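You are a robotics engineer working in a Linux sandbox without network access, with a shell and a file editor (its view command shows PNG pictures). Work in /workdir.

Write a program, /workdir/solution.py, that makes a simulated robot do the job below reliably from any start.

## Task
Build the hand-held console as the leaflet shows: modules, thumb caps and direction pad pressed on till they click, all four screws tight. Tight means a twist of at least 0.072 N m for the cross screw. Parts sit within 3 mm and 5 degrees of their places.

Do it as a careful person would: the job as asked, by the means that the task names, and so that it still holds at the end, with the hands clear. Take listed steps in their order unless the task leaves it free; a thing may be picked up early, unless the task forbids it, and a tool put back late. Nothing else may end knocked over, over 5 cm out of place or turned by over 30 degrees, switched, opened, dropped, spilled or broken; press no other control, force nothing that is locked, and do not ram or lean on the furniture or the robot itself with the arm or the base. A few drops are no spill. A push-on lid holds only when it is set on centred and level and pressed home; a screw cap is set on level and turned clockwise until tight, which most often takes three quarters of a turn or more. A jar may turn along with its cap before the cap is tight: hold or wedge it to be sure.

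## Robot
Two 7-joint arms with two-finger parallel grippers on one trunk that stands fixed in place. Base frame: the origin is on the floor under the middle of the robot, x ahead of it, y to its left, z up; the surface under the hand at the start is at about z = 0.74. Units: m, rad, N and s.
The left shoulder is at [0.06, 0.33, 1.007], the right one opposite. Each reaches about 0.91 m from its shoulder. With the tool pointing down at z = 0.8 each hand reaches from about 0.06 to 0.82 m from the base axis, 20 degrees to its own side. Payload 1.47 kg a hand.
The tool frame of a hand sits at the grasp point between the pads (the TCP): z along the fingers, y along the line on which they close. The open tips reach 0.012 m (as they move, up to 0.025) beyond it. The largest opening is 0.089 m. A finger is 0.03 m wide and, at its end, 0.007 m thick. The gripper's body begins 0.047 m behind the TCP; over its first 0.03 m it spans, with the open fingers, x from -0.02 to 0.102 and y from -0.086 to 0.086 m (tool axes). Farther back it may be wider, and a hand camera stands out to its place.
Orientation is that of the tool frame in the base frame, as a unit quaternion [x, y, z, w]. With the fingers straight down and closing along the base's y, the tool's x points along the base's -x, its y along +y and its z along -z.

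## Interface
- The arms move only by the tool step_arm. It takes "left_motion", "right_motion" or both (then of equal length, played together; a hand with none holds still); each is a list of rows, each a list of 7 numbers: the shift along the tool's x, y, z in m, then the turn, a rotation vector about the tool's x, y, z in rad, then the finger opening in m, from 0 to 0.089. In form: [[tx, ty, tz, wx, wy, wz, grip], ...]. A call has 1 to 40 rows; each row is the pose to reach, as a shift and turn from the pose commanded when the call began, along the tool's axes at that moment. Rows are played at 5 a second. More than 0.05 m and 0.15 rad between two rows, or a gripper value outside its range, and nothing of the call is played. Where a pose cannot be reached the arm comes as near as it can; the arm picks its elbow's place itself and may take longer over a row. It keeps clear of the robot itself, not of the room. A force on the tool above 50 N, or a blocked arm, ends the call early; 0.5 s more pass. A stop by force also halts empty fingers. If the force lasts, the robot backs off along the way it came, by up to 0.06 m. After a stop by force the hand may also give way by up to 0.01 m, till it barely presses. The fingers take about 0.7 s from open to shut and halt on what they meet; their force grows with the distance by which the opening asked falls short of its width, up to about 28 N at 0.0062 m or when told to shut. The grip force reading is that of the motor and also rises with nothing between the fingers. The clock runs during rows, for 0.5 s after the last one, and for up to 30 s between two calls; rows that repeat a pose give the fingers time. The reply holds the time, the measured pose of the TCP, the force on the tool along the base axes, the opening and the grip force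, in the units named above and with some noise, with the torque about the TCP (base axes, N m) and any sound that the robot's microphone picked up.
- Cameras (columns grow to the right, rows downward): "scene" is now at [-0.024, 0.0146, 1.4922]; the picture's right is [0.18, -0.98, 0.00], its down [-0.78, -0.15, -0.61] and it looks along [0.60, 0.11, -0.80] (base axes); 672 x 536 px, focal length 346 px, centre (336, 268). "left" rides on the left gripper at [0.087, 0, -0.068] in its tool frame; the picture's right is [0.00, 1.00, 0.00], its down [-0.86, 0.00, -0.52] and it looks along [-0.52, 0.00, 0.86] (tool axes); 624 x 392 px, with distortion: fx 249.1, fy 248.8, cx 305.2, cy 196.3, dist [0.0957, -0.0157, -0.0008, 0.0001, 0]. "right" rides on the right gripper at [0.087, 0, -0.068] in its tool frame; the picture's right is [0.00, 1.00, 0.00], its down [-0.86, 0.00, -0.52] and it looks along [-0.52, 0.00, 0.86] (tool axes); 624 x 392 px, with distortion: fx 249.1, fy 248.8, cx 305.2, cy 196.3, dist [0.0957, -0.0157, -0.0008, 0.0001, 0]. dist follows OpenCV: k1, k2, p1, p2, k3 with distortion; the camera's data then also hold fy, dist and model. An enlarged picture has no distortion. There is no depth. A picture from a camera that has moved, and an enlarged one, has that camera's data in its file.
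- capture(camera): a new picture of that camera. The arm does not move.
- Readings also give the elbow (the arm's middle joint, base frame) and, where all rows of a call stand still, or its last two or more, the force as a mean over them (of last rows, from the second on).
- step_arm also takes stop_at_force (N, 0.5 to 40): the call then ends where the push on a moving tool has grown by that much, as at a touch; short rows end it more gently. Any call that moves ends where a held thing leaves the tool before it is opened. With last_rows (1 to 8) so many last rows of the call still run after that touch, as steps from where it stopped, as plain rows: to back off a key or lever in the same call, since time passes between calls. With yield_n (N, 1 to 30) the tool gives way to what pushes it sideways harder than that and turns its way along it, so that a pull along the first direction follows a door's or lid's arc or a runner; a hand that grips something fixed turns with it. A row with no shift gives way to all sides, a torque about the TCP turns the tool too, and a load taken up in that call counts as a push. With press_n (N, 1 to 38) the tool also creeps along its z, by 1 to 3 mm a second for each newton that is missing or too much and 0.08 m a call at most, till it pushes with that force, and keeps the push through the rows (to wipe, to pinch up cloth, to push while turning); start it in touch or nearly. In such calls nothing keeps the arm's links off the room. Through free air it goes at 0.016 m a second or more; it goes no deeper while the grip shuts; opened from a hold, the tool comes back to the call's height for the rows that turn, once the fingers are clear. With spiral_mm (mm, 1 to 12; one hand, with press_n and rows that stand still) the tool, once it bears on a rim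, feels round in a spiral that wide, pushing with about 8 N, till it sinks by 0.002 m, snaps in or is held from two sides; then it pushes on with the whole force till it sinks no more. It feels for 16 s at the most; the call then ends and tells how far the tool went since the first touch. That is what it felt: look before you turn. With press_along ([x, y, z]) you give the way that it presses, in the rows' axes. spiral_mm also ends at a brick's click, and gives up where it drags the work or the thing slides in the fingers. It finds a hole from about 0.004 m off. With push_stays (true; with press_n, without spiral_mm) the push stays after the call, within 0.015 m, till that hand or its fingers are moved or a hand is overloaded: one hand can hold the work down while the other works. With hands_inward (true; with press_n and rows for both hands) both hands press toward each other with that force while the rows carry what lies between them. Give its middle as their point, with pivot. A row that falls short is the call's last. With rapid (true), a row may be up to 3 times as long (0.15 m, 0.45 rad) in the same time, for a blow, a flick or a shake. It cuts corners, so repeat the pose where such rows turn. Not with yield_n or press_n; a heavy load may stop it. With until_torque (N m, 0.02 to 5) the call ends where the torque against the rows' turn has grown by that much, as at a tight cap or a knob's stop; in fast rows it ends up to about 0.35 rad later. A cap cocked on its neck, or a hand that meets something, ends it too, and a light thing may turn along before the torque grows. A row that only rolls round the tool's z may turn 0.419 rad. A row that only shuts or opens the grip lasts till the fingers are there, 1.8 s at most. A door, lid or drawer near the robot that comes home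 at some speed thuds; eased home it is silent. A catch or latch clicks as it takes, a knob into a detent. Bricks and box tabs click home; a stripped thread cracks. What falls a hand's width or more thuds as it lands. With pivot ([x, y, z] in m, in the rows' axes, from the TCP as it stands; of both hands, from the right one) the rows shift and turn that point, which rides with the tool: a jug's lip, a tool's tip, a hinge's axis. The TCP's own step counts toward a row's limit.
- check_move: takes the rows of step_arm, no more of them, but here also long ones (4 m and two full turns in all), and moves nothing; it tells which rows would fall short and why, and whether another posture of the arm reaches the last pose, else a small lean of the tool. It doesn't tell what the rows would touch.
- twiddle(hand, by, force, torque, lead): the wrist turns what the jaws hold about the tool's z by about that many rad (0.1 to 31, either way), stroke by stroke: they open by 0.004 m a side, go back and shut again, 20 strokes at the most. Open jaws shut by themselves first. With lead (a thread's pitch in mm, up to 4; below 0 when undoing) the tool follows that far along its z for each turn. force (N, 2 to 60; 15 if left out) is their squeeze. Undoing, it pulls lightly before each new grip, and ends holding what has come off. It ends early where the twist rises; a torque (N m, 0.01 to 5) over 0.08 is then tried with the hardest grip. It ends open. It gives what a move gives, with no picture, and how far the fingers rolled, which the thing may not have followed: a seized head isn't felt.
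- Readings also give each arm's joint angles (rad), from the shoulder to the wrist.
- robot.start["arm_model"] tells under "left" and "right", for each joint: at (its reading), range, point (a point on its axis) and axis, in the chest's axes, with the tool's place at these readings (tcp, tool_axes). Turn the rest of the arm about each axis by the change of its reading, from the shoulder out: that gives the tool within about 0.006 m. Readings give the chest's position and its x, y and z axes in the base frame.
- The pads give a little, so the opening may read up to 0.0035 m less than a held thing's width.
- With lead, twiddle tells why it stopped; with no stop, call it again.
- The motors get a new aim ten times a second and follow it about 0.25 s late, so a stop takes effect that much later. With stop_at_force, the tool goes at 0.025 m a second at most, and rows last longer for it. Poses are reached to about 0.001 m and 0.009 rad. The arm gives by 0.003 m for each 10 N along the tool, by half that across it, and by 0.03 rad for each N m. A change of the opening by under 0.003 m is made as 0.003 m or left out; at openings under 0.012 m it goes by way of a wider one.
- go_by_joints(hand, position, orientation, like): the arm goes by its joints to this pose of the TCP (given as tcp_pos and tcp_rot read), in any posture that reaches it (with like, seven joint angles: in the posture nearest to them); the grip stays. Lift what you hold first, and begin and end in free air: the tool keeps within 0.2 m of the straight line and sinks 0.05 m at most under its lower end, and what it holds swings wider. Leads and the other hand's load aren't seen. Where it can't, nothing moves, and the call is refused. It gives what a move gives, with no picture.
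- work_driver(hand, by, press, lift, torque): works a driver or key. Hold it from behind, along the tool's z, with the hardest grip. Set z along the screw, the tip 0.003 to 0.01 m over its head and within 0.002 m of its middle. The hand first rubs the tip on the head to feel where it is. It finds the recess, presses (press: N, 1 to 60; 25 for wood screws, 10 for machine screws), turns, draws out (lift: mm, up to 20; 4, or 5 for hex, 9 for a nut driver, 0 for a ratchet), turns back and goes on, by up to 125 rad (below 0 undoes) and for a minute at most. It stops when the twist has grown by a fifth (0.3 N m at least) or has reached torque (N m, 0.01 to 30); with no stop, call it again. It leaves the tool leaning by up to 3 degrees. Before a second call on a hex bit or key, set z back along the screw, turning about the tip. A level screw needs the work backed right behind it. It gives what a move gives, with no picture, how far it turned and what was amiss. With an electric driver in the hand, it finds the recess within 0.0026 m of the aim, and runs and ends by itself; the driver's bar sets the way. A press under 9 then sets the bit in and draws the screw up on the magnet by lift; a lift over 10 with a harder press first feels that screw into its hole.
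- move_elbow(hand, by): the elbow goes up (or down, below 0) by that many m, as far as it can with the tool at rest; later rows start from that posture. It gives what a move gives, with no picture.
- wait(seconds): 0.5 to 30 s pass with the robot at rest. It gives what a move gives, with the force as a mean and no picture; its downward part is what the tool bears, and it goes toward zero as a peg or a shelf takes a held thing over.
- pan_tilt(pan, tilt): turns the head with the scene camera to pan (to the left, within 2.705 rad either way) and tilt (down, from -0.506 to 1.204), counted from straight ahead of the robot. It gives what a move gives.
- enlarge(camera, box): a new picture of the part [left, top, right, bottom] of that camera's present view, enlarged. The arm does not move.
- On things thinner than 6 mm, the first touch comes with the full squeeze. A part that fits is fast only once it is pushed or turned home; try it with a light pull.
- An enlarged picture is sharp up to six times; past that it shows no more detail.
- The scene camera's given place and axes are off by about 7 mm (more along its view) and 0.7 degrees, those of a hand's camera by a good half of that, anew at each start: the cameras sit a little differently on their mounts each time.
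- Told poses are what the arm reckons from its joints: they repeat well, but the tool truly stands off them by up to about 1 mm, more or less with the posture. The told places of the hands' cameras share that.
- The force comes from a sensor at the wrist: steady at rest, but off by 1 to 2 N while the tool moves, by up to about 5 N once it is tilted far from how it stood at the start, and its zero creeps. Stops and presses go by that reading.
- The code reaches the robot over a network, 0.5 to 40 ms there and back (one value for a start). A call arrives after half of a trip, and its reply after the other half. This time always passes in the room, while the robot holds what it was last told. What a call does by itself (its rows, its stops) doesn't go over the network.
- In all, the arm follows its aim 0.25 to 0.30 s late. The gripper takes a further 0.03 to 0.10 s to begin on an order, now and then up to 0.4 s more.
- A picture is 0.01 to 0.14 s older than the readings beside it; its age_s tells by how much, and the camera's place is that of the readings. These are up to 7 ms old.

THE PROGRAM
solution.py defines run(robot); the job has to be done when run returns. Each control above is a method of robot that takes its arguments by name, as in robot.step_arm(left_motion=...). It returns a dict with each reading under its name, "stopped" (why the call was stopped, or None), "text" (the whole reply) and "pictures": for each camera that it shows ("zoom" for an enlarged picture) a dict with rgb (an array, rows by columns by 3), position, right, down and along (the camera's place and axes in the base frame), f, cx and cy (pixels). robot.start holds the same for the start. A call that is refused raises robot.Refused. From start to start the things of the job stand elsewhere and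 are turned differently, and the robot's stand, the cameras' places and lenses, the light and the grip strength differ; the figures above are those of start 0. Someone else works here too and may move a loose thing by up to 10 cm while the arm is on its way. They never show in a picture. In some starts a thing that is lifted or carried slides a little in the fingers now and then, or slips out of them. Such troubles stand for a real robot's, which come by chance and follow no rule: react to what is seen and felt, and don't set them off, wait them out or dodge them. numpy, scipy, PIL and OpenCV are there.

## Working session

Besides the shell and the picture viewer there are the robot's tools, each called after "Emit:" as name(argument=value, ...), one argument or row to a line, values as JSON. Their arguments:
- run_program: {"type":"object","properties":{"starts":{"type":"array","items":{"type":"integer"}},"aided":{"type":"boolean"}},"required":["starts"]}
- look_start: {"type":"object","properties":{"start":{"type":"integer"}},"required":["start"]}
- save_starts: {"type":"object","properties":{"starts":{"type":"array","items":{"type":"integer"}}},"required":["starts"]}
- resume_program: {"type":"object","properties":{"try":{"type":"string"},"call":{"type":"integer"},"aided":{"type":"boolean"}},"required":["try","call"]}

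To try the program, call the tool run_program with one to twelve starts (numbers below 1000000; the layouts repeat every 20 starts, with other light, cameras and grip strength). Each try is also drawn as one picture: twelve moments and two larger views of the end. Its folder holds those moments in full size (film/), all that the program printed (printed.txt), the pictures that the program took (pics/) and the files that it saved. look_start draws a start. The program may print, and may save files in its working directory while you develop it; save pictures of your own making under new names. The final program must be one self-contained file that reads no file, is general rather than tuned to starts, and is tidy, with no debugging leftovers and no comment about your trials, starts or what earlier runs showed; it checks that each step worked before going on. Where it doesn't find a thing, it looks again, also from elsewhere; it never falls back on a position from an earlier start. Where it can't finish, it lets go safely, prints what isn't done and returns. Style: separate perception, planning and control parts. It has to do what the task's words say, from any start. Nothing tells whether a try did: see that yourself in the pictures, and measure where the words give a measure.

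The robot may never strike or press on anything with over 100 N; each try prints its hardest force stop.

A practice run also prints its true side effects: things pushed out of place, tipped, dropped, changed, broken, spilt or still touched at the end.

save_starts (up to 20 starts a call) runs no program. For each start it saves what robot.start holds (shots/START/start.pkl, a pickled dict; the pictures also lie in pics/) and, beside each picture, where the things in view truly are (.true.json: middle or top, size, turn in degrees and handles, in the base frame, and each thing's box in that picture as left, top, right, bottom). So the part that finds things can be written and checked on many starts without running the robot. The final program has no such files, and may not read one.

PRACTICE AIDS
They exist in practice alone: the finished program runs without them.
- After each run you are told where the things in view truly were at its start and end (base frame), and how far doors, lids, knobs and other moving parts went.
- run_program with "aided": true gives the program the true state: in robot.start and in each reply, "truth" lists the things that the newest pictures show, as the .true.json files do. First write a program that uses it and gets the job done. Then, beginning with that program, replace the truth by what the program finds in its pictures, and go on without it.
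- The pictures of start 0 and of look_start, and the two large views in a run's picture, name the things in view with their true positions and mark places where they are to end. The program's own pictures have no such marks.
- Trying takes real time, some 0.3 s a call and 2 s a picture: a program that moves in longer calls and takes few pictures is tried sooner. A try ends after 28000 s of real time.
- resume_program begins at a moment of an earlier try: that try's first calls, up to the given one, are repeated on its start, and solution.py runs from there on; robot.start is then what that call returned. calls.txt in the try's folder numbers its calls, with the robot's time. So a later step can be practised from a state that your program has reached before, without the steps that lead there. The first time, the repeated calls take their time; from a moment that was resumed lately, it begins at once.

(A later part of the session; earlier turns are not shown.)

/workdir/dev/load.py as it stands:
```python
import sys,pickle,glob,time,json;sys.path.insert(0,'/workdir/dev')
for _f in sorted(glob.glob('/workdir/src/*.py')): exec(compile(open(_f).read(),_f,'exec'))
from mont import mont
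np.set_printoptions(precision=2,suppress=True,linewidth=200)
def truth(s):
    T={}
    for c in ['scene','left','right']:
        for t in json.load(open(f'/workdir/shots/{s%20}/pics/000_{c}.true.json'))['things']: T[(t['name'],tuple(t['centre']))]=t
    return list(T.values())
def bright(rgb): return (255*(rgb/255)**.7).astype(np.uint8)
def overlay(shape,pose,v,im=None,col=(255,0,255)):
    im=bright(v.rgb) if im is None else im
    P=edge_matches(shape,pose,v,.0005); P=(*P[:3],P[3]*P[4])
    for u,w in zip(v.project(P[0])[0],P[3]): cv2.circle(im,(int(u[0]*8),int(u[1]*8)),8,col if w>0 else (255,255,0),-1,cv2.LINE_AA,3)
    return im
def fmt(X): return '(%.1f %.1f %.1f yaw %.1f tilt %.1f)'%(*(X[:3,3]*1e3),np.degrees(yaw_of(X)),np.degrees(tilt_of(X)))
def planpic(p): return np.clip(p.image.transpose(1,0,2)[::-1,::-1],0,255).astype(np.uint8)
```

```bash
cd /workdir; ./ln 078_start137 1090 1200 190
```

```text
 recognise screwdriver [915] (763.4 -229.4 739.2 yaw 94.4) q0.88 s191 rating 0.88 moved 
 best_turn screwdriver [916, 917, 918] (763.3 -229.3 739.5 yaw 94.5) q0.90 s252 rating 0.90 moved [0.18 0.08 0.35 0. 0. 1.55]
> pick screwdriver way 0.60 right w28 gcost 0.30 to (763.3 -229.3 739.5 yaw 94.5) [899s]
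 #919 t1060 go_b r [0.08 0.84 0.02 1.23 -0.03 0.92 -1.54] p [760.5 -264.9 832.5] F [-0.6 0.6 -0.2] M [-70. -80. -20.] w88.8 g0 
 #920 t1062 step r 2x[0 37.5] p [760.4 -265. 832.4] F [-0.6 0.6 -0.4] M [-70. -80. -20.] w37.7 g0 
 track screwdriver [921, 922] (763.3 -229.3 740.4 yaw 94.5) q0.82 s139 moved [-0.03 -0.01 0.91 0. 0. -0.04]
 #923 t1064 step r 2x[50.29 3.15 -2.09 -1.4 -1.14 3.08 37.5] p [759.7 -215.5 834.1] F [-0.7 0.3 -0.5] M [0. -100. -10.] w37.7 g0 
 #924 t1066 step r 3x[0.26 -3.35 20.98 -0.4 0.48 0.45 37.5] sf5 p [759.3 -215. 813.8] F [-0.7 0.4 -0.5] M [-40. -110. -10.] w37.7 g0 
 settle_fit screwdriver [921, 922, 925, 926] (763.3 -229.3 740.4 yaw 94.4) q0.78 s301 moved [-0.04 0.02 -0.03 0. 0. -1.1]
 settle_fit screwdriver [925, 926] (763.2 -228.8 740.5 yaw 94.4) q0.70 s151 moved [0.5 0.04 0.1 0. 0. -1.06]
 #927 t1067 step r 2x[0.05 -6.42 -0.63 0.11 -0.11 1.21 37.5] sf6 p [752.5 -215.6 812.7] F [-0.9 0.4 -0.4] M [-40. -130. -20.] w37.7 g0 
 #928 t1074 step r 29x[0.04 0.08 42.87 0.06 -0.01 0.43 37.5] sf3.5 p [759.4 -214.8 770.9] F [-0.8 0.5 -0.4] M [-50. -110. 0.] w37.7 g0 
 #929 t1075 step r 4x[0 20.5] p [759.5 -214.7 771.1] F [-0.7 0.6 -0.5] M [-60. -120. 0.] w29.3 g28 
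 #930 t1076 step r 3x[-0. 0.9 -5.93 0. 0. 0. 20.5] sf8 p [759.4 -214.8 775.7] F [-0.6 0.6 -1.5] M [-70. -100. -10.] w29.3 g28 
> note_taken screwdriver (763.3 -229.3 740.4 yaw 94.4) [909s]
 #931 t1078 step r 5x[-0.02 8.98 -59.57 0. 0. 0. 20.5] p [758.7 -215.4 836.5] F [-0.6 0.4 -1.3] M [-20. -80. 0.] w29.3 g27 
 #932 t1079 step r 2x[0 0.] p [758.9 -215.3 836.7] F [-0.7 0.5 -1.2] M [-40. -90. -10.] w29.3 g28 
 held_fit screwdriver [933, 934, 935] (763.3 -230.7 805.6 yaw 94.2 tilt 0.2) q0.81 s168 moved [-1.18 0.18 0.5 0.28 3.02 4.42]
 #936 t1082 go_b r [0.38 0.3 -0. 1.95 0.47 0.72 -1.61] p [578.8 -72.1 896.8] F [-1. 0.7 -1.] M [-40. -140. -70.] w29.3 g28 
 #937 t1084 go_b r [0.66 -0.02 0.09 2.26 0.84 0.62 -1.46] p [400.3 70.7 955.8] F [-1. 0.7 -1.1] M [-30. -120. -80.] w29.3 g28 
 #938 t1086 step r 2x[0 0.] p [400.3 70.8 955.9] F [-1. 0.7 -1.2] M [-30. -110. -70.] w29.3 g28 
 held_fit screwdriver [939, 940, 941] (398.7 76.2 920.8 yaw 91.0 tilt 37.0) q0.76 s160 moved [0.06 0.05 -0.08 -0.13 -0.04 -1.91]
> pass_over right left (400.4 69.6 929.9 yaw 90.1 tilt 50.1) (0.0 0.0 74.5 yaw 0.0 tilt 180.0) [917s]
 #942 t1087 go_b l [-0.79 -0.67 -0.01 2.49 0.4 1.49 0.53] p [301.5 441.5 1021.8] F [-0.8 -1.5 -0.2] M [220. -130. 100.] w88.8 g0 
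 #943 t1089 go_b l [-0.15 -0.41 0. 2.42 0.88 1.41 1.14] p [400.4 203.3 1041.6] F [-1.6 -3.4 -0.1] M [340. -170. 190.] w88.8 g0 
 #944 t1090 step l 2x[0 60.] p [400.4 203.4 1041.6] F [-1.7 -3.3 -0.2] M [330. -170. 200.] w60.0 g0 
 #945 t1091 step l 2x[0 60.] p [400.4 203.4 1041.6] F [-1.7 -3.2 0.] M [340. -180. 210.] w60.0 g0 
 #946 t1092 step l 1x[-0.16 0.12 -0.25 -0.35 -0.9 -2.03 60.] p [400.6 203.3 1042.8] F [-1.8 -3.3 -0.1] M [340. -190. 220.] w60.0 g0 
 blade_fit [947, 948] q0.36 c0.02 tip moved [-0.22 -2.46 0.]
 #949 t1093 step l 2x[0 60.] p [400.5 203.3 1042.7] F [-1.7 -3. 0.1] M [330. -170. 200.] w60.0 g0 
 #950 t1095 step l 9x[0. 0. -90. 0. 0. 0. 60.] p [400.6 272.9 1099.9] F [-1.7 -3.1 0.3] M [360. -180. 190.] w60.0 g0 
setback: the screwdriver is not where the other hand holds it out
> take_stock [923s]
> clear_hands [923s]
 #951 t1097 step l 2x[0 68.] p [400.6 272.9 1099.8] F [-1.6 -3.2 0.2] M [360. -160. 180.] w67.9 g0 
 #952 t1098 step l 5x[0. -0. -12. 0. 0. 0. 68.] p [400.4 281.9 1107.8] F [-1.5 -3.1 -0.4] M [280. -160. 180.] w67.9 g0 
> find_console [924s]
 #953 t1100 go_b l [-0.86 -0.55 -0.03 2.32 0.37 1.58 0.54] p [300.3 481. 1052.9] F [-0.3 -1.6 -0.1] M [250. -50. 60.] w67.9 g0 
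 #954 t1101 go_b l [-1.18 -0.33 -0.01 2.27 -0. 1.2 0.01] p [200.7 680.4 999.6] F [0.3 0. -0.4] M [20. 30. 20.] w67.9 g0 
 #955 t1102 step l 2x[0 68.] p [200.9 680.3 999.9] F [0.3 -0.1 -0.2] M [40. 20. 20.] w67.9 g0 
 #956 t1104 go_b r [0.87 -0.31 0.03 2.64 0.02 0.45 -0.01] p [325.5 -1.7 920.4] F [-0.9 0.5 -1.3] M [-20. -130. -40.] w29.3 g27 
 #957 t1105 step r 2x[0 0.] p [325.7 -1.5 920.6] F [-1. 0.5 -1.3] M [-10. -130. -40.] w29.3 g27 
 track front shell [958, 959] (360.4 42.8 754.0 yaw -89.9 tilt 0.1) q0.69 s156 moved [-0.21 -0.23 -0.22 -0.52 1.73 -0.14]
> tighten screw [929s]
> take_from_behind [929s]
 held_fit screwdriver [960, 961, 962] (321.6 -3.2 885.6 yaw 51.3 tilt 22.9) q0.75 s158 moved [0.23 -0.02 -0.08 -0.01 -0.17 -0.19]
 #963 t1109 go_b r [0.81 -0.02 -0.05 2.26 0.84 0.62 -1.46] p [400.3 71.2 956.2] F [-1.2 0.7 -1.3] M [-50. -110. -100.] w29.3 g28 
 #964 t1110 step r 2x[0 0.] p [400.1 71. 956.1] F [-1.3 0.6 -1.3] M [-30. -130. -100.] w29.3 g28 
 held_fit screwdriver [965, 966, 967] (399.1 76.7 921.5 yaw 90.8 tilt 37.3) q0.75 s158 moved [0.15 0.05 -0.1 -0.03 -0.84 -0.57]
> pass_over right left (400.9 70.1 930.5 yaw 90.3 tilt 49.9) (0.0 0.0 74.5 yaw 0.0 tilt 180.0) [934s]
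 #968 t1112 go_b l [-0.79 -0.66 -0.01 2.49 0.4 1.49 0.54] p [301.6 441.6 1021.3] F [-0.8 -1.6 -0.1] M [240. -130. 100.] w67.9 g0 
 #969 t1113 go_b l [-0.14 -0.41 -0.01 2.41 0.87 1.41 1.15] p [401.1 203. 1042.7] F [-2.1 -3.4 -0.2] M [330. -220. 250.] w67.9 g0 
 #970 t1114 step l 2x[0 60.] p [402.1 203.5 1042.6] F [-1.8 -3.3 0.] M [350. -190. 220.] w60.0 g0 
 #971 t1115 step l 2x[0 60.] p [402.1 203.5 1042.7] F [-1.8 -3.4 0.] M [350. -190. 220.] w60.0 g0 
 #972 t1116 step l 1x[0.2 0.21 -0.18 0.38 -2.43 -1.24 60.] p [402.1 203.5 1042.6] F [-1.8 -3.3 0.2] M [370. -180. 210.] w60.0 g0 
 blade_fit [973, 974] q0.40 c0.01 tip moved [0.5 3.33 -0.]
 #975 t1117 step l 2x[0 60.] p [402.1 203.5 1042.6] F [-1.5 -3.2 -0.1] M [330. -150. 180.] w60.0 g0 
 #976 t1119 step l 9x[0. -0. -90. 0. 0. 0. 60.] p [402.2 273.3 1100.6] F [-1.8 -3.1 -0.3] M [300. -190. 220.] w60.0 g0 
setback: the screwdriver is not where the other hand holds it out
> take_stock [940s]
> clear_hands [940s]
 #977 t1120 step l 2x[0 68.] p [402.2 273.3 1100.5] F [-1.8 -3. -0.1] M [300. -190. 220.] w67.9 g0 
 #978 t1122 step l 5x[0. 0. -12. 0. 0. 0. 68.] p [402. 282. 1108.4] F [-1.7 -3.3 -0.4] M [300. -170. 190.] w67.9 g0 
> find_console [941s]
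 #979 t1124 go_b l [-0.85 -0.55 -0.03 2.31 0.37 1.58 0.54] p [301.7 481.6 1054.3] F [-0.6 -1.9 -0.4] M [260. -100. 100.] w67.9 g0 
 #980 t1125 go_b l [-1.18 -0.33 -0.01 2.28 -0. 1.19 0.02] p [201. 679.9 999.9] F [0.6 0. -0.3] M [40. 70. 20.] w67.9 g0 
 #981 t1126 step l 2x[0 68.] p [201. 680. 1000.5] F [0.4 0. -0.5] M [20. 40. 10.] w67.9 g0 
 #982 t1128 go_b r [0.87 -0.32 0.02 2.65 0.01 0.44 0.] p [324. -1.7 920.3] F [-1.1 0.6 -0.9] M [-50. -140. -60.] w29.3 g27 
 #983 t1129 step r 2x[0 0.] p [324.3 -1.8 920.1] F [-1.1 0.5 -1.1] M [-40. -150. -60.] w29.3 g28 
 track front shell [984, 985] (360.3 42.8 754.2 yaw -89.9 tilt 0.1) q0.72 s157 moved [-0.05 -0.04 0.17 -1.65 1.57 0.23]
> tighten screw [945s]
> take_from_behind [945s]
 held_fit screwdriver [986, 987, 988] (320.7 -3.2 885.6 yaw 51.5 tilt 23.1) q0.77 s162 moved [-0.02 -0.04 -0.08 0.01 0.56 0.21]
 #989 t1133 go_b r [0.78 -0.02 -0.03 2.26 0.84 0.61 -1.46] p [400.1 70.5 955.3] F [-1.3 0.6 -1.] M [-30. -140. -90.] w29.3 g28 
 #990 t1134 step r 2x[0 0.] p [399.9 70.8 955.1] F [-1.3 0.5 -1.] M [-30. -140. -100.] w29.3 g28 
 held_fit screwdriver [991, 992, 993] (398.4 76.4 920.5 yaw 90.5 tilt 37.2) q0.73 s154 moved [-0.02 0.06 0.02 -0.03 -1.27 -0.58]
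> pass_over right left (400.1 69.8 929.5 yaw 89.9 tilt 50.0) (0.0 0.0 74.5 yaw 0.0 tilt 180.0) [951s]
 #994 t1136 go_b l [-0.79 -0.67 -0. 2.49 0.4 1.49 0.54] p [302.2 441.4 1021.3] F [-0.7 -1.7 -0.2] M [250. -120. 90.] w67.9 g0 
 #995 t1137 go_b l [-0.15 -0.41 -0.01 2.41 0.87 1.41 1.14] p [401.4 203.3 1041.6] F [-1.6 -3. 0.4] M [360. -170. 190.] w67.9 g0 
 #996 t1138 step l 2x[0 60.] p [401.4 203.4 1041.6] F [-1.9 -3.3 0.] M [340. -190. 220.] w60.0 g0 
 #997 t1140 step l 2x[0 60.] p [401.3 203.4 1041.6] F [-1.6 -3.2 0.] M [340. -170. 180.] w60.0 g0 
 #998 t1140 step l 1x[0.05 0.05 -0.14 -0.12 -1.1 -2.48 60.] p [401.3 203.4 1041.6] F [-1.7 -3.1 0.] M [330. -170. 190.] w60.0 g0 
 blade_fit [999, 1000] q0.40 c0.01 tip moved [-0.42 0.07 0.]
 #1001 t1141 step l 2x[0 60.] p [401.3 203.4 1041.6] F [-1.7 -3.4 0.] M [350. -170. 190.] w60.0 g0 
 #1002 t1144 step l 10x[0. -0. -90. 0. 0. 0. 60.] p [401.9 273. 1099.5] F [-1.9 -3.4 -0.3] M [320. -200. 220.] w60.0 g0 
setback: the screwdriver is not where the other hand holds it out
> take_stock [957s]
> clear_hands [957s]
 #1003 t1145 step l 2x[0 68.] p [401.9 273. 1099.5] F [-1.7 -3.3 -0.1] M [320. -190. 200.] w67.9 g0 
 #1004 t1147 step l 5x[0. 0. -12. 0. 0. 0. 68.] p [401.6 281.9 1107.2] F [-1.7 -3.1 -0.4] M [280. -180. 200.] w67.9 g0 
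> find_console [958s]
 #1005 t1148 go_b l [-0.85 -0.54 -0.03 2.31 0.37 1.58 0.54] p [301.8 481.8 1053.4] F [-0.6 -1.7 -0.3] M [250. -100. 80.] w67.9 g0 
 #1006 t1150 go_b l [-1.19 -0.32 -0.01 2.27 0. 1.2 0.01] p [201. 680.4 999.] F [0.2 0.6 -0.4] M [-20. 20. 10.] w67.9 g0 
 #1007 t1151 step l 2x[0 68.] p [200.8 680.2 998.9] F [0.2 0.1 -0.8] M [10. 10. 10.] w67.9 g0 
 #1008 t1153 go_b r [0.87 -0.32 0.02 2.65 0.02 0.44 -0.02] p [324.8 -1.8 920.] F [-1.1 0.5 -1.1] M [-30. -150. -60.] w29.3 g28 
 #1009 t1154 step r 2x[0 0.] p [324.9 -1.8 920.] F [-1.1 0.4 -1.2] M [-10. -150. -50.] w29.3 g28 
 track front shell [1010, 1011] (360.3 42.8 754.2 yaw -89.8 tilt 0.1) q0.73 s159 moved [0.02 -0.03 0.03 -0.4 1.85 0.46]
> tighten screw [963s]
> take_from_behind [963s]
 held_fit screwdriver [1012, 1013, 1014] (321.1 -3.0 885.5 yaw 51.7 tilt 23.2) q0.77 s162 moved [-0.03 -0.04 0.04 0. 0.29 0.07]
 #1015 t1158 go_b r [0.8 -0.02 -0.04 2.26 0.84 0.61 -1.46] p [400.3 71. 955.4] F [-1.2 0.4 -0.9] M [-30. -140. -100.] w29.3 g27 
 #1016 t1159 step r 2x[0 0.] p [399.8 71. 955.4] F [-1.3 0.4 -0.8] M [-40. -140. -100.] w29.3 g28 
 held_fit screwdriver [1017, 1018, 1019] (398.5 76.5 920.9 yaw 90.5 tilt 37.1) q0.72 s152 moved [-0.07 0.04 0.03 -0.04 -0.72 -0.61]
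> pass_over right left (400.2 69.9 929.9 yaw 89.9 tilt 50.0) (0.0 0.0 74.5 yaw 0.0 tilt 180.0) [970s]
 #1020 t1160 go_b l [-0.79 -0.67 -0.01 2.5 0.4 1.48 0.53] p [301.2 441.7 1019.9] F [-0.8 -1.2 0.] M [190. -120. 80.] w67.9 g0 
 #1021 t1162 go_b l [-0.15 -0.41 -0. 2.41 0.87 1.41 1.15] p [400.7 202.9 1041.2] F [-1.9 -3.3 0.2] M [370. -200. 220.] w67.9 g0 
 #1022 t1163 step l 2x[0 60.] p [402.1 204.2 1041.4] F [-1.6 -3. -0.2] M [300. -170. 180.] w60.0 g0 
 #1023 t1164 step l 2x[0 60.] p [402.1 204.1 1041.4] F [-1.9 -2.9 0.] M [310. -190. 210.] w60.0 g0 
 #1024 t1165 step l 1x[0.13 0.36 -0.48 -0.58 -0.53 2.03 60.] p [402.1 204.2 1041.4] F [-1.5 -3. -0.1] M [320. -160. 170.] w60.0 g0 
 blade_fit [1025, 1026] q0.51 c0.01 tip moved [-0.09 0.14 0.]
 #1027 t1166 step l 4x[-0.36 -0.09 39.77 -2.31 -0.73 0.18 60.] p [401.4 173.6 1016.5] F [-1.5 -3.5 0.1] M [380. -150. 170.] w60.0 g0 
```

```bash
cd /workdir; ./ln 078_start137 1275 1430 190
```

```text
 #1092 t1320 go_b l [0.8 0.14 0.04 1.79 -0.01 1.21 0.] p [406.1 -55.4 992.9] F [0.1 -0.2 -0.8] M [60. 10. 0.] w34.1 g28 
 #1093 t1321 step l 2x[0 0.] p [406.3 -55.1 993.3] F [0.3 -0.2 -0.7] M [70. 30. 0.] w34.1 g27 
 track front shell [1094, 1095] (356.4 44.0 752.9 yaw -89.3 tilt 0.4) q0.90 s144 moved [-1.62 -1.86 -0.48 -6.17 4.16 10.24]
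 settle_fit front shell [1094, 1095] (356.1 44.2 752.8 yaw -89.4 tilt 0.8) q0.95 s148 moved [-0.16 -0.26 -0.04 -6.6 3.27 -0.31]
 blade_fit [1096] q0.96 c0.10 tip moved [-2.02 0.13 0.02]
 #1097 t1322 step l 1x[-0.4 -0.99 6.94 -0.17 -1.98 -1.51 0.] p [407.5 -53.9 986.5] F [0.3 -0.3 -1.1] M [70. 40. 10.] w34.1 g28 
 #1098 t1323 step l 1x[-0.08 0.2 6.64 0.07 -0.45 -1.4 0.] sf5 p [406.5 -53.5 980.1] F [0.1 -0.4 -1.1] M [80. 20. 10.] w34.1 g27 
 track front shell [1099, 1100] (356.3 44.3 752.8 yaw -89.4 tilt 0.7) q0.92 s149 moved [-0.12 0.19 0.02 -9.47 7.1 -1.05]
 settle_fit front shell [1099, 1100] (356.1 44.5 752.9 yaw -89.4 tilt 1.0) q0.91 s150 moved [-0.17 -0.22 0.07 -4.77 3.71 0.16]
 blade_fit [1101] q0.96 c0.10 tip moved [-0. -0.02 0.02]
 #1102 t1324 step l 2x[0.26 -0.22 2.01 0.15 -0.18 -1.1 0.] sf6 p [406.7 -53.6 978.1] F [0. -0.3 -1.] M [70. -20. 10.] w34.1 g28 
 #1103 t1325 step l 2x[0 0.] p [406.6 -53.6 978.2] F [-0.2 -0.7 -1.2] M [130. -40. 10.] w34.1 g28 
 #1104 t1332 step l 40x[-0.01 -0. 24. 0. 0. 0. 0.] sf2 p [407. -53.4 961.3] F [0. -0.1 0.2] M [70. 0. 10.] w34.1 g28 STOP31
 #1105 t1334 step l 6x[0.05 -0.01 -17. 0. 0. 0. 0.] p [407.1 -53.8 978.3] F [0. -0.3 -1.2] M [70. -10. 0.] w34.1 g28 
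> hover left screw [1157s]
 #1106 t1335 step l 1x[0.03 -0. -9.39 0. 0. 0. 0.] p [407.1 -53.6 987.5] F [0.2 -0.1 -1.] M [50. 40. 0.] w34.1 g28 
 #1107 t1335 step l 1x[11.22 9.87 -1.54 -0.53 -3.03 22.77 0.] p [407. -69.4 989.] F [0.1 -0.2 -1.] M [60. 0. 10.] w34.1 g28 
 track front shell [1108, 1109] (356.4 43.9 752.7 yaw -89.3 tilt 0.2) q0.82 s99 moved [0.42 0.12 -0.11 0.43 -3.37 3.]
 settle_fit front shell [1108, 1109] (356.4 43.8 752.5 yaw -89.2 tilt 0.3) q0.84 s101 moved [0.09 -0. -0.18 0.36 -2.33 0.19]
 blade_fit [1110] q0.86 c0.09 tip moved [-1.08 0.08 0.07]
 #1111 t1336 step l 1x[0.64 0.05 1.71 -0.97 2.05 -0.65 0.] p [406.5 -69.9 987.3] F [-0.3 -0.6 -1.1] M [100. -60. 10.] w34.1 g27 
 #1112 t1337 step l 1x[0.05 -0.25 9.06 -0.28 0.18 0.06 0.] sf5 p [407. -69.2 978.4] F [0.1 -0.3 -1.] M [70. 10. 10.] w34.1 g27 
 track front shell [1113, 1114] (356.6 44.0 752.2 yaw -89.3 tilt 0.3) q0.85 s98 moved [-0.23 0.21 -0.3 1.9 -5.27 -0.96]
 settle_fit front shell [1113, 1114] (356.6 43.9 752.0 yaw -89.3 tilt 0.5) q0.85 s98 moved [0.12 0.01 -0.28 0.55 -3.27 0.15]
 blade_fit [1115] q0.84 c0.09 tip moved [0. -0.02 0.01]
 #1116 t1339 step l 2x[-0.09 -0.22 1.51 0.37 -1.5 0.09 0.] sf6 p [407.5 -68.2 976.4] F [0.2 -0.3 -1.3] M [70. 20. 0.] w34.1 g27 
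 #1117 t1340 step l 2x[0 0.] p [407.6 -68.2 976.6] F [-0.1 -0.1 -1.2] M [50. -30. 10.] w34.1 g27 
 #1118 t1344 step l 28x[-0. -0. 16.45 0. 0. 0. 0.] sf2 p [407.3 -68.1 968.2] F [-0.4 0.1 -0.3] M [90. 30. 10.] w34.1 g27 STOP18
head at 6.5
 #1119 t1345 step l 2x[0.01 0. -6. 0. 0. 0. 0.] p [407.5 -68.9 974.5] F [0.2 -0.1 -1.3] M [30. 20. 10.] w34.1 g27 
 #1120 t1347 step l 11x[0. 0. -0. 0. 0. -2349.19 0.] {'rapid': True} p [404.1 -62.2 974.7] F [0.4 0.5 -1.] M [-40. 60. 10.] w34.1 g28 
 #1121 t1356 step l 38x[0. 0. -0. 0. 0. 4712.39 0.] {pn7, ut0.06} p [400.8 -68. 969.] F [-0.9 0.8 5.9] M [130. 110. 20.] w34.1 g28 
 #1122 t1360 step l 18x[0. 0. -8.7 0. 0. -4712.39 0.] {'rapid': True} p [404.6 -62.4 972.4] F [-0.1 0.2 -0.8] M [10. -20. 0.] w34.1 g27 
 #1123 t1368 step l 38x[0. 0. -0. 0. 0. 4712.39 0.] {pn3.5, ut0.06} p [402.2 -67.8 965.6] F [1.3 -0.1 2.3] M [-100. -180. 0.] w34.1 g28 
 #1124 t1372 step l 18x[0. 0. -6.6 0. 0. -4712.39 0.] {'rapid': True} p [404.7 -62.9 970.2] F [0. 0.1 -1.3] M [0. 0. 0.] w34.1 g28 
 #1125 t1380 step l 38x[0. 0. -0. 0. 0. 4712.39 0.] {pn3.5, ut0.06} p [400.7 -68.3 965.1] F [-1.6 -1.8 2.8] M [-290. 230. 20.] w34.1 g27 
 #1126 t1384 step l 18x[0. 0. -6.6 0. 0. -4712.39 0.] {'rapid': True} p [404.8 -62.5 969.6] F [0.2 0.1 -1.1] M [20. 40. 10.] w34.1 g27 
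 #1127 t1393 step l 38x[0. 0. -0. 0. 0. 4712.39 0.] {pn3.5, ut0.06} p [401.8 -67.2 961.3] F [-0.1 -0.7 2.8] M [-70. 30. 20.] w34.1 g27 
 #1128 t1397 step l 18x[0. 0. -6.6 0. 0. -4712.39 0.] {'rapid': True} p [405. -62. 967.2] F [-0.1 0.3 -0.9] M [-20. -30. 0.] w34.1 g28 
 #1129 t1407 step l 38x[0. 0. -0. 0. 0. 4712.39 0.] {pn7, ut0.06} p [402.2 -66.9 950.8] F [-0.2 0. -1.4] M [20. -20. 0.] w34.1 g28 
driven False -10.9 [-3.83 0.69 181.41]
 #1130 t1408 step l 5x[0. 0. -3. 0. 0. -100. 0.] {} p [399.8 -67.3 953.9] F [0.1 0.3 -1.] M [-20. 30. 0.] w34.1 g27 
 #1131 t1410 step l 9x[0.02 0.06 -25. 0. 0. 0. 0.] p [400.8 -68.1 978.8] F [0.1 -0.2 -1.3] M [70. 10. -10.] w34.1 g28 
setback: the screw is not driven home
> take_stock [1234s]
> clear_hands [1234s]
 #1132 t1411 step l 1x[-0. 0.02 -9.35 0. 0. 0. 0.] p [401.9 -66.8 988.8] F [-0.1 0.6 -0.7] M [-60. -40. 0.] w34.1 g28 
> find_console [1235s]
 #1133 t1413 go_b l [0.52 -0.51 0. 2.56 0.38 0.91 -1.16] p [351.6 98.6 981.2] F [-0.5 -1.2 -1.] M [200. -80. 30.] w34.1 g27 
 #1134 t1414 step l 2x[0 0.] p [351.7 98.4 981.2] F [-0.3 -1.4 -0.6] M [240. -50. 20.] w34.1 g28 
 track front shell [1135, 1136, 1137] (353.6 56.9 754.3 yaw -89.5 tilt 0.1) q0.67 s117 moved [-12.93 -2.85 2.01 1.17 2.23 -4.26]
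> tighten screw [1238s]
> take_from_behind [1238s]
> feel_plate left screw [1238s]
> hover left screw [1238s]
 #1138 t1417 go_b l [0.74 0.1 0.09 1.83 -0.01 1.2 0.01] p [403.7 -42.9 995.9] F [0.2 0.3 -0.8] M [0. 30. 0.] w34.1 g28 
 #1139 t1418 step l 2x[0 0.] p [403.6 -42.6 995.6] F [0. -0.1 -0.8] M [30. 0. -10.] w34.1 g28 
 track front shell [1140, 1141] (352.4 57.2 753.2 yaw -89.5 tilt 0.4) q0.87 s135 moved [-0.29 -1.2 -1.04 -5.27 5.08 0.79]
 settle_fit front shell [1140, 1141] (352.1 57.3 753.1 yaw -89.5 tilt 0.8) q0.99 s148 moved [-0.15 -0.31 -0.16 -6.35 2.53 0.18]
 blade_fit [1142] q0.98 c0.09 tip moved [-1.33 0.34 -0.04]
 #1143 t1419 step l 1x[0.54 0.22 7.79 -3.75 -1.09 0.28 0.] p [404.9 -42.8 987.7] F [-0.1 0. -0.8] M [10. -30. -10.] w34.1 g27 
 #1144 t1420 step l 1x[-0.08 0.27 6.72 1.01 0.79 -0.42 0.] sf5 p [404.4 -43.6 981.] F [-0.5 0. -0.8] M [10. -80. -10.] w34.1 g28 
 track front shell [1145, 1146] (351.9 57.2 752.2 yaw -89.6 tilt 0.9) q0.94 s118 moved [0.1 -0.17 -0.82 -15.24 3.61 -1.24]
 settle_fit front shell [1145, 1146] (351.5 57.4 751.9 yaw -89.5 tilt 1.4) q0.97 s121 moved [-0.16 -0.46 -0.38 -8.86 1.4 0.71]
 blade_fit [1147] q1.00 c0.10 tip moved [0.3 0. 0.]
 #1148 t1421 step l 2x[-0.88 0.12 3.35 0.82 -0.12 -0.59 0.] sf6 p [403.5 -42.3 977.] F [0.1 0. -0.9] M [20. 10. 0.] w34.1 g28 
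 #1149 t1422 step l 2x[0 0.] p [403.7 -42.3 977.4] F [0. 0. -0.7] M [20. -10. 0.] w34.1 g28 
 #1150 t1428 step l 40x[0.01 -0.02 23.53 0. 0. 0. 0.] sf2 p [403.8 -42.6 961.4] F [0.2 0.4 -0.4] M [-40. 30. -10.] w34.1 g27 STOP30
 #1151 t1430 step l 6x[-0.02 0.05 -17. 0. 0. 0. 0.] p [403.4 -42.6 979.] F [0. 0.3 -1.5] M [-20. -10. -10.] w34.1 g28 
> hover left screw [1250s]
 #1152 t1431 step l 1x[-0.01 0.03 -10.95 0. 0. 0. 0.] p [403.4 -42.4 988.9] F [0. 0.1 -1.2] M [10. 0. 0.] w34.1 g27 
 #1153 t1432 step l 1x[11. 9.79 -0.29 3.19 1.78 17.04 0.] p [404. -57.3 989.8] F [0. 0.1 -1.4] M [-20. -10. 0.] w34.1 g27 
 track front shell [1154, 1155] (352.5 57.3 751.5 yaw -89.5 tilt 0.2) q0.82 s82 moved [0.1 1.07 -0.4 3.63 -1.69 -0.01]
 settle_fit front shell [1154, 1155] (352.6 57.2 751.3 yaw -89.5 tilt 0.4) q0.84 s84 moved [0.1 0.06 -0.18 1.13 -2.51 -0.16]
 blade_fit [1156] q0.95 c0.08 tip moved [-0.43 -0. -0.07]
 #1157 t1433 step l 1x[0.16 -0.11 -0.38 1.18 0.89 -0.61 0.] p [403.7 -57.2 989.5] F [-0.3 0.2 -0.9] M [-20. -50. -10.] w34.1 g28 
 #1158 t1434 step l 2x[0.06 -0.03 10.53 -0.24 -0.22 0.15 0.] sf5 p [404.1 -57. 979.3] F [-0.2 0.3 -1.3] M [-30. -40. -10.] w34.1 g28 
 track front shell [1159, 1160] (352.3 57.5 751.2 yaw -89.5) q0.92 s81 moved [-0.25 -0.31 -0.07 -0.2 -0.25 0.96]
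 settle_fit front shell [1159, 1160] (352.2 57.5 751.1 yaw -89.5 tilt 0.1) q0.92 s81 moved [-0.01 -0.06 -0.1 -0.64 -0.48 0.36]
 blade_fit [1161] q1.00 c0.09 tip moved [-0.01 -0.03 0.]
 #1162 t1435 step l 2x[0.01 -0.27 3.39 -0.52 -0.31 0.01 0.] sf6 p [404.1 -57.3 976.2] F [0.1 0. -0.9] M [0. 0. 0.] w34.1 g28 
 #1163 t1436 step l 2x[0 0.] p [404.3 -57. 975.7] F [0.2 0.3 -1.] M [-20. 20. 0.] w34.1 g28 
 #1164 t1440 step l 27x[-0. 0. 16.12 0. 0. 0. 0.] sf2 p [404.4 -56.8 968.4] F [-0.2 -0.1 0.3] M [60. -30. -10.] w34.1 g28 STOP16
head at 7.3
 #1165 t1441 step l 3x[0.01 -0.01 -6. 0. 0. 0. 0.] p [404.5 -56.8 973.9] F [-0.3 0.4 -0.8] M [-40. -60. -10.] w34.1 g28 
 #1166 t1443 step l 11x[0. 0. -0. 0. 0. -2344.19 0.] {'rapid': True} p [401. -48.9 973.9] F [0.2 -0.4 -0.9] M [70. 20. -10.] w34.1 g27 
 #1167 t1452 step l 38x[0. 0. -0. 0. 0. 4712.39 0.] {pn7, ut0.06} p [394.4 -56. 964.8] F [-0.5 -2.2 6.4] M [-250. 80. -10.] w34.1 g27 
 #1168 t1456 step l 18x[0. 0. -8.7 0. 0. -4712.39 0.] {'rapid': True} p [400.9 -47.7 968.5] F [-0.1 0. -1.2] M [30. -20. 0.] w34.1 g28 
 #1169 t1464 step l 38x[0. 0. -0. 0. 0. 4712.39 0.] {pn3.5, ut0.06} p [394.8 -54.9 961.5] F [-0.2 -1.1 2.3] M [-230. -110. -20.] w34.1 g28 
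 #1170 t1468 step l 18x[0. 0. -6.6 0. 0. -4712.39 0.] {'rapid': True} p [400. -48.6 966.4] F [0.2 0.3 -0.7] M [-40. 10. -10.] w34.1 g27 
 #1171 t1478 step l 38x[0. 0. -0. 0. 0. 4712.39 0.] {pn7, ut0.06} p [395.4 -54.2 927.7] F [-0.3 -1.1 -0.6] M [-170. 10. -20.] w34.1 g27 
driven False -33.4 [-5.3 0.38 183.01]
 #1172 t1480 step l 5x[0. 0. -3. 0. 0. -100. 0.] {} p [395.6 -53.8 930.9] F [-0.1 -0.6 -1.] M [-100. -40. -10.] w34.1 g28 
 #1173 t1482 step l 9x[0.05 -0.08 -25. 0. 0. 0. 0.] p [395.5 -53.9 956.3] F [0.1 0.4 -1.] M [-30. -10. -20.] w34.1 g28 
setback: the screw is not driven home
> take_stock [1311s]
> clear_hands [1311s]
 #1174 t1483 step l 3x[0.06 -0.03 -33.31 0. 0. 0. 0.] p [395.2 -54. 989.] F [0. 0.1 -1.] M [10. -30. -20.] w34.1 g28 
> find_console [1312s]
 #1175 t1484 go_b l [0.4 -0.18 0.02 2.21 0.39 1.24 -1.99] p [388.9 101.1 981.7] F [-0.3 -1.1 -1.] M [190. -70. -50.] w34.1 g27 
 #1176 t1485 step l 2x[0 0.] p [389. 100.7 981.7] F [-0.2 -1. -1.1] M [160. -40. -40.] w34.1 g28 
 track front shell [1177, 1178] (349.1 69.4 753.4 yaw -89.2 tilt 0.1) q0.72 s198 moved [-11.95 -3.03 2.25 0.44 1.36 4.39]
> tighten screw [1316s]
> take_from_behind [1316s]
> feel_plate left screw [1316s]
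> hover left screw [1316s]
 #1179 t1489 go_b l [0.7 0.07 0.11 1.88 -0.01 1.19 0.] p [400.7 -31. 996.6] F [0. 0. -0.9] M [30. -20. -10.] w34.1 g27 
 #1180 t1490 step l 2x[0 0.] p [400.5 -30.9 996.5] F [0. 0.1 -1.] M [10. -10. -20.] w34.1 g27 
 track front shell [1181, 1182] (347.9 69.9 752.6 yaw -89.2 tilt 0.5) q0.95 s113 moved [-0.49 -1.23 -0.81 -8.73 1.9 0.36]
 settle_fit front shell [1181, 1182] (347.5 69.9 752.1 yaw -89.2 tilt 1.0) q0.95 s112 moved [-0.07 -0.41 -0.58 -8.12 -0.51 0.07]
 blade_fit [1183] q0.94 c0.05 tip moved [-1.22 0.3 -0.03]
 #1184 t1491 step l 1x[0.78 0.17 7.03 0.33 -4.87 -2.5 0.] p [400.3 -30.7 989.9] F [0.1 0.3 -0.7] M [0. 10. -10.] w34.1 g27 
 #1185 t1492 step l 1x[0.37 0.01 6.83 0.08 -0.65 1.04 0.] sf5 p [400.8 -31. 983.1] F [0. -0.1 -1.] M [40. -10. -10.] w34.1 g27 
 track front shell [1186, 1187] (347.9 69.8 751.8 yaw -89.3 tilt 0.7) q0.88 s107 moved [0.04 0.03 -0.81 -10.31 4.85 -2.02]
 settle_fit front shell [1186, 1187] (347.5 69.9 751.6 yaw -89.3 tilt 1.0) q0.85 s102 moved [-0.08 -0.38 -0.22 -7. 0.67 0.92]
 blade_fit [1188] q0.97 c0.07 tip moved [-0.25 -0.03 0.]
 #1189 t1493 step l 2x[0.18 -0.27 2.82 -0.16 1.24 1.37 0.] sf6 p [400.9 -31.3 980.3] F [0.1 0.1 -0.7] M [20. -10. -10.] w34.1 g27 
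 #1190 t1494 step l 2x[0 0.] p [401. -31.4 980.5] F [0.1 0.3 -1.] M [-10. -10. -10.] w34.1 g27 
 #1191 t1501 step l 40x[-0. -0. 23.53 0. 0. 0. 0.] sf2 p [401. -31.6 961.3] F [0. -0.1 0.1] M [40. -20. -10.] w34.1 g28 STOP33
 #1192 t1503 step l 6x[0. 0. -17. 0. 0. 0. 0.] p [400.8 -31.2 978.5] F [-0.1 0.3 -1.1] M [-10. -30. -10.] w34.1 g28 
> hover left screw [1332s]
 #1193 t1504 step l 1x[0. 0. -10.74 0. 0. 0. 0.] p [400.6 -30.9 988.6] F [0.1 0.1 -1.5] M [10. 0. -10.] w34.1 g28 
 #1194 t1504 step l 1x[11.09 9.63 -0.26 0.03 -0.21 23.1 0.] p [402. -46.3 989.9] F [0. -0.1 -0.9] M [30. -10. -10.] w34.1 g27 
 track front shell [1195, 1196] (348.0 69.7 751.7 yaw -89.2 tilt 0.3) q0.94 s68 moved [0.14 0.11 -0.15 5.02 -1.32 2.26]
 settle_fit front shell [1195, 1196] (348.2 69.6 751.7 yaw -89.2 tilt 0.4) q0.94 s68 moved [0.04 0.13 -0.02 2.37 -0.86 -0.45]
 blade_fit [1197] q1.00 c0.08 tip moved [0.4 -0.06 -0.]
 #1198 t1505 step l 1x[-0.68 0.65 -0.02 1.13 -0.72 -0.18 0.] p [400.8 -45.6 989.1] F [0.2 0.1 -0.9] M [20. 10. -10.] w34.1 g28 
 #1199 t1506 step l 2x[0.03 0.06 10.57 0.23 -0.17 -0.86 0.] sf5 p [400.6 -45.7 978.5] F [0.1 -0.2 -0.8] M [50. 10. -10.] w34.1 g28 
 track front shell [1200, 1201] (347.9 69.7 751.7 yaw -89.2 tilt 0.2) q0.85 s66 moved [0.02 -0.11 0.01 1.87 -2.19 0.19]
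 settle_fit front shell [1200, 1201] (348.0 69.1 752.2 yaw -89.1 tilt 0.5) q0.84 s64 moved [0.53 0.07 0.51 -0.7 -6.99 0.99]
 blade_fit [1202] q1.00 c0.08 tip moved [-0.03 0.02 0.]
 #1203 t1508 step l 2x[-0.08 -0.27 2.79 0.05 -0.13 -1.17 0.] sf6 p [400.4 -45.4 976.4] F [0.1 0.1 -0.9] M [0. -10. -10.] w34.1 g27 
 #1204 t1509 step l 2x[0 0.] p [400.3 -45.3 976.2] F [0. 0.1 -1.3] M [10. -30. -10.] w34.1 g28 
 #1205 t1512 step l 29x[0. -0.01 16.87 0. 0. 0. 0.] sf2 p [400.5 -45.8 967.9] F [0. 0.1 -0.2] M [10. -10. -10.] w34.1 g29 STOP17
head at 7.1
 #1206 t1513 step l 2x[0. 0.01 -6. 0. 0. 0. 0.] p [400.7 -45.2 973.6] F [0.3 0.3 -0.9] M [-10. 20. -10.] w34.1 g28 
 #1207 t1516 step l 11x[0. 0. -0. 0. 0. -2351.19 0.] {'rapid': True} p [396.5 -36.5 974.] F [-0.3 -0.5 -0.7] M [60. -50. -20.] w34.1 g27 
 #1208 t1524 step l 38x[0. 0. -0. 0. 0. 4712.39 0.] {pn7, ut0.06} p [390.3 -42.3 967.2] F [-0.9 1.1 5.7] M [70. -70. 0.] w34.1 g27 
 #1209 t1529 step l 18x[0. 0. -8.7 0. 0. -4712.39 0.] {'rapid': True} p [397.4 -35. 971.1] F [-0.1 -0.2 -0.8] M [30. -40. -10.] w34.1 g28 
 #1210 t1537 step l 38x[0. 0. -0. 0. 0. 4712.39 0.] {pn3.5, ut0.06} p [389.7 -42.3 963.9] F [0.9 0.2 3.6] M [10. -160. 0.] w34.1 g28 
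 #1211 t1541 step l 18x[0. 0. -6.6 0. 0. -4712.39 0.] {'rapid': True} p [396.7 -34.5 968.9] F [0. 0.3 -0.7] M [-20. -10. -20.] w34.1 g28 
 #1212 t1550 step l 38x[0. 0. -0. 0. 0. 4712.39 0.] {pn3.5, ut0.06} p [390. -42.3 963.8] F [-1.1 1.1 2.5] M [80. 170. -20.] w34.1 g27 
 #1213 t1554 step l 18x[0. 0. -6.6 0. 0. -4712.39 0.] {'rapid': True} p [396.2 -34.8 968.8] F [-0.2 0.1 -0.7] M [10. -30. -10.] w34.1 g28 
 #1214 t1562 step l 38x[0. 0. -0. 0. 0. 4712.39 0.] {pn3.5, ut0.06} p [390.3 -40.8 963.1] F [-0.7 0.2 2.3] M [60. 20. -20.] w34.1 g28 
 #1215 t1566 step l 18x[0. 0. -6.6 0. 0. -4712.39 0.] {'rapid': True} p [396.4 -34.7 968.3] F [0.2 0.4 -0.8] M [-30. 0. -10.] w34.1 g28 
 #1216 t1575 step l 38x[0. 0. -0. 0. 0. 4712.39 0.] {pn7, ut0.06} p [390. -42.3 962.4] F [-1. 1. 4.4] M [260. 130. 10.] w34.1 g27 
 #1217 t1579 step l 18x[0. 0. -8.7 0. 0. -4712.39 0.] {'rapid': True} p [397.2 -33.9 967.6] F [0.1 0.2 -0.9] M [0. -10. -10.] w34.1 g27 
 #1218 t1583 step l 38x[0. 0. -0. 0. 0. 4712.39 0.] {pn7, ut0.06} p [403.6 -42.2 962.4] F [0. 0.1 -0.4] M [-10. -20. -10.] w34.1 g27 STOP17
 #1219 t1584 step l 4x[0. 0. 0. 0. 0. 40. 0.] {pn8, } p [404.1 -43.2 962.3] F [-1. 1.3 7.7] M [270. 190. -10.] w34.1 g28 
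 #1220 t1586 step l 4x[-1.02 -0.76 0. 0. 0. 40. 0.] {pn8, } p [403.5 -43.3 962.2] F [-0.4 1.1 7.1] M [80. 30. 0.] w34.1 g28 
 #1221 t1587 step l 4x[-0.33 -0.04 0. 0. 0. 40. 0.] {pn8, } p [403.6 -43. 962.2] F [-0.2 0.6 7.2] M [130. 40. 70.] w34.1 g27 
 #1222 t1588 step l 4x[-0.4 -0.22 0. 0. 0. 40. 0.] {pn8, } p [402.6 -42.6 962.5] F [0. 0.1 7.4] M [90. -30. 90.] w34.1 g28 
 #1223 t1590 step l 4x[-0.1 -0.1 -0. 0. 0. 40. 0.] {pn8, } p [402.8 -42.7 962.5] F [-0.1 0.1 7.2] M [-50. -60. 100.] w34.1 g27 
 #1224 t1591 step l 4x[0.14 0.42 0. 0. 0. 40. 0.] {pn8, } p [403.2 -43.4 962.2] F [-0.1 0.4 7.4] M [100. 20. 110.] w34.1 g28 
twists [0. 15.86 19.75 91.8 110.73 116.75 130.51]
driven True 1.4 [-6.38 0.16 182.06]
```

```bash
cd /workdir; cat dev/fv.py | head -60; ls runs/078_start137/pics | sed -n 1,5p; ls runs/078_start137/pics | grep -E "^094[6-9]|^102[5-9]"; for d in runs/07[1368]_start*; do echo -n "$(basename $d): "; grep -A12 "^> pass_over" $d/log.txt | grep blade_fit | sed 's/.* q\([0-9.]*\) c\([-0-9.]*\).*/\1/' | tr '\n' ' '; echo; done
```

```text
exec(open('/workdir/dev/load.py').read())
from PIL import Image
import os
SHAPES = {s.name + ('*' if s in (SCREW, DRIVER, BLADE) else ''): s for s in list(globals().values()) if isinstance(s, Shape)}
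def load_fits(run):
    run=glob.glob(f'/workdir/runs/{run}*')[0]
    F=pickle.load(open(run+'/fits.pkl','rb'));files=sorted(glob.glob(run+'/pics/*.png'))
    index={}
    for f in files:
        j=json.load(open(f[:-4]+'.json'))
        j=j.get('camera',j) if isinstance(j.get('camera'),dict) else j
        index.setdefault((tuple(np.round(j['position'],4)),round(j['cx'],1),round(j['cy'],1)),[]).append(f)
    def views(entry):
        out=[]
        for n,p,m,c in entry[4]:
            fs=index[(tuple(np.round(p['position'],4)),round(p['cx'],1),round(p['cy'],1))]
            v=View(dict(p,rgb=np.array(Image.open(fs[-1]).convert('RGB'))),m,c);v.n=n;out.append(v)
        return out
    return F,views
def last_with(F,n): return [e for e in F if any(v[0]==n for v in e[4])]
if __name__=='__main__' and len(sys.argv)>2:
    F,views=load_fits(sys.argv[1]);ims=[]
    for n in map(int,sys.argv[2:]):
        E=last_with(F,n);v=[v for v in views(E[-1]) if v.n==n][0];im=None
        for k,(name,e) in enumerate({e[1]:e for e in E}.items()):
            sh,X=SHAPES[name],e[2]
            if isinstance(sh,Lying): sh,X=sh.body,X@sh.own
            im=overlay(sh,X,v,im,[(255,0,255),(0,255,0),(0,128,255)][k%3])
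        cv2.putText(im,str(n),(5,20),0,.6,(255,255,0),2);ims.append(im)
    mont(ims,'/workdir/pics/m.png',2 if len(ims)<5 else 3,1 if len(ims)<5 else .8)
000_left.json
000_left.png
000_right.json
000_right.png
000_scene.json
1029_zoom.json
1029_zoom.png
071_start100: 0.86 0.90 
071_start101: 0.75 0.84 
071_start102: 0.86 0.90 
071_start103: 0.83 0.81 
071_start104: 0.67 0.56 
071_start105: 0.74 0.85 
071_start106: 0.66 0.79 
071_start107: 0.59 0.78 
071_start108: 0.58 0.75 
071_start109: 0.66 0.73 
071_start110: 0.52 0.85 
071_start111: 0.79 0.84 
073_start112: 0.64 0.71 
073_start113: 0.68 0.66 
073_start114: 0.87 0.88 
073_start115: 0.58 0.77 
073_start116: 0.62 0.79 
073_start117: 0.71 0.81 
073_start118: 0.95 0.97 
073_start119: 0.49 0.68 
073_start120: 0.89 0.93 
073_start121: 0.68 0.78 
073_start122: 0.67 0.93 
073_start123: 0.84 0.88 
076_start124: 0.62 0.70 
076_start125: 0.83 0.88 
076_start126: 0.65 0.79 
076_start127: 0.82 0.79 
076_start128: 0.64 0.86 
076_start129: 0.67 0.72 
076_start130: 0.68 0.84 
076_start131: 0.94 0.95 
076_start132: 0.93 0.88 
076_start133: 
076_start134: 0.60 0.77 
076_start135: 0.72 0.34 0.73 0.67 
078_start136: 0.67 0.85 
078_start137: 0.36 0.40 0.40 0.51 0.72 
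078_start138: 0.78 0.79 
078_start139: 0.74 0.83 
078_start140: 0.79 0.85 
078_start141: 0.56 0.65 
078_start142: 0.63 0.88 
078_start143: 0.89 0.88 
078_start144: 0.62 0.87 
078_start145: 0.86 0.90 
078_start146: 0.55 0.72 
078_start147: 0.57 0.64 
```

```bash
cd /workdir; python3 dev/fv.py 078_start137 947 948 1025 1028
```

```text
(no output)
```

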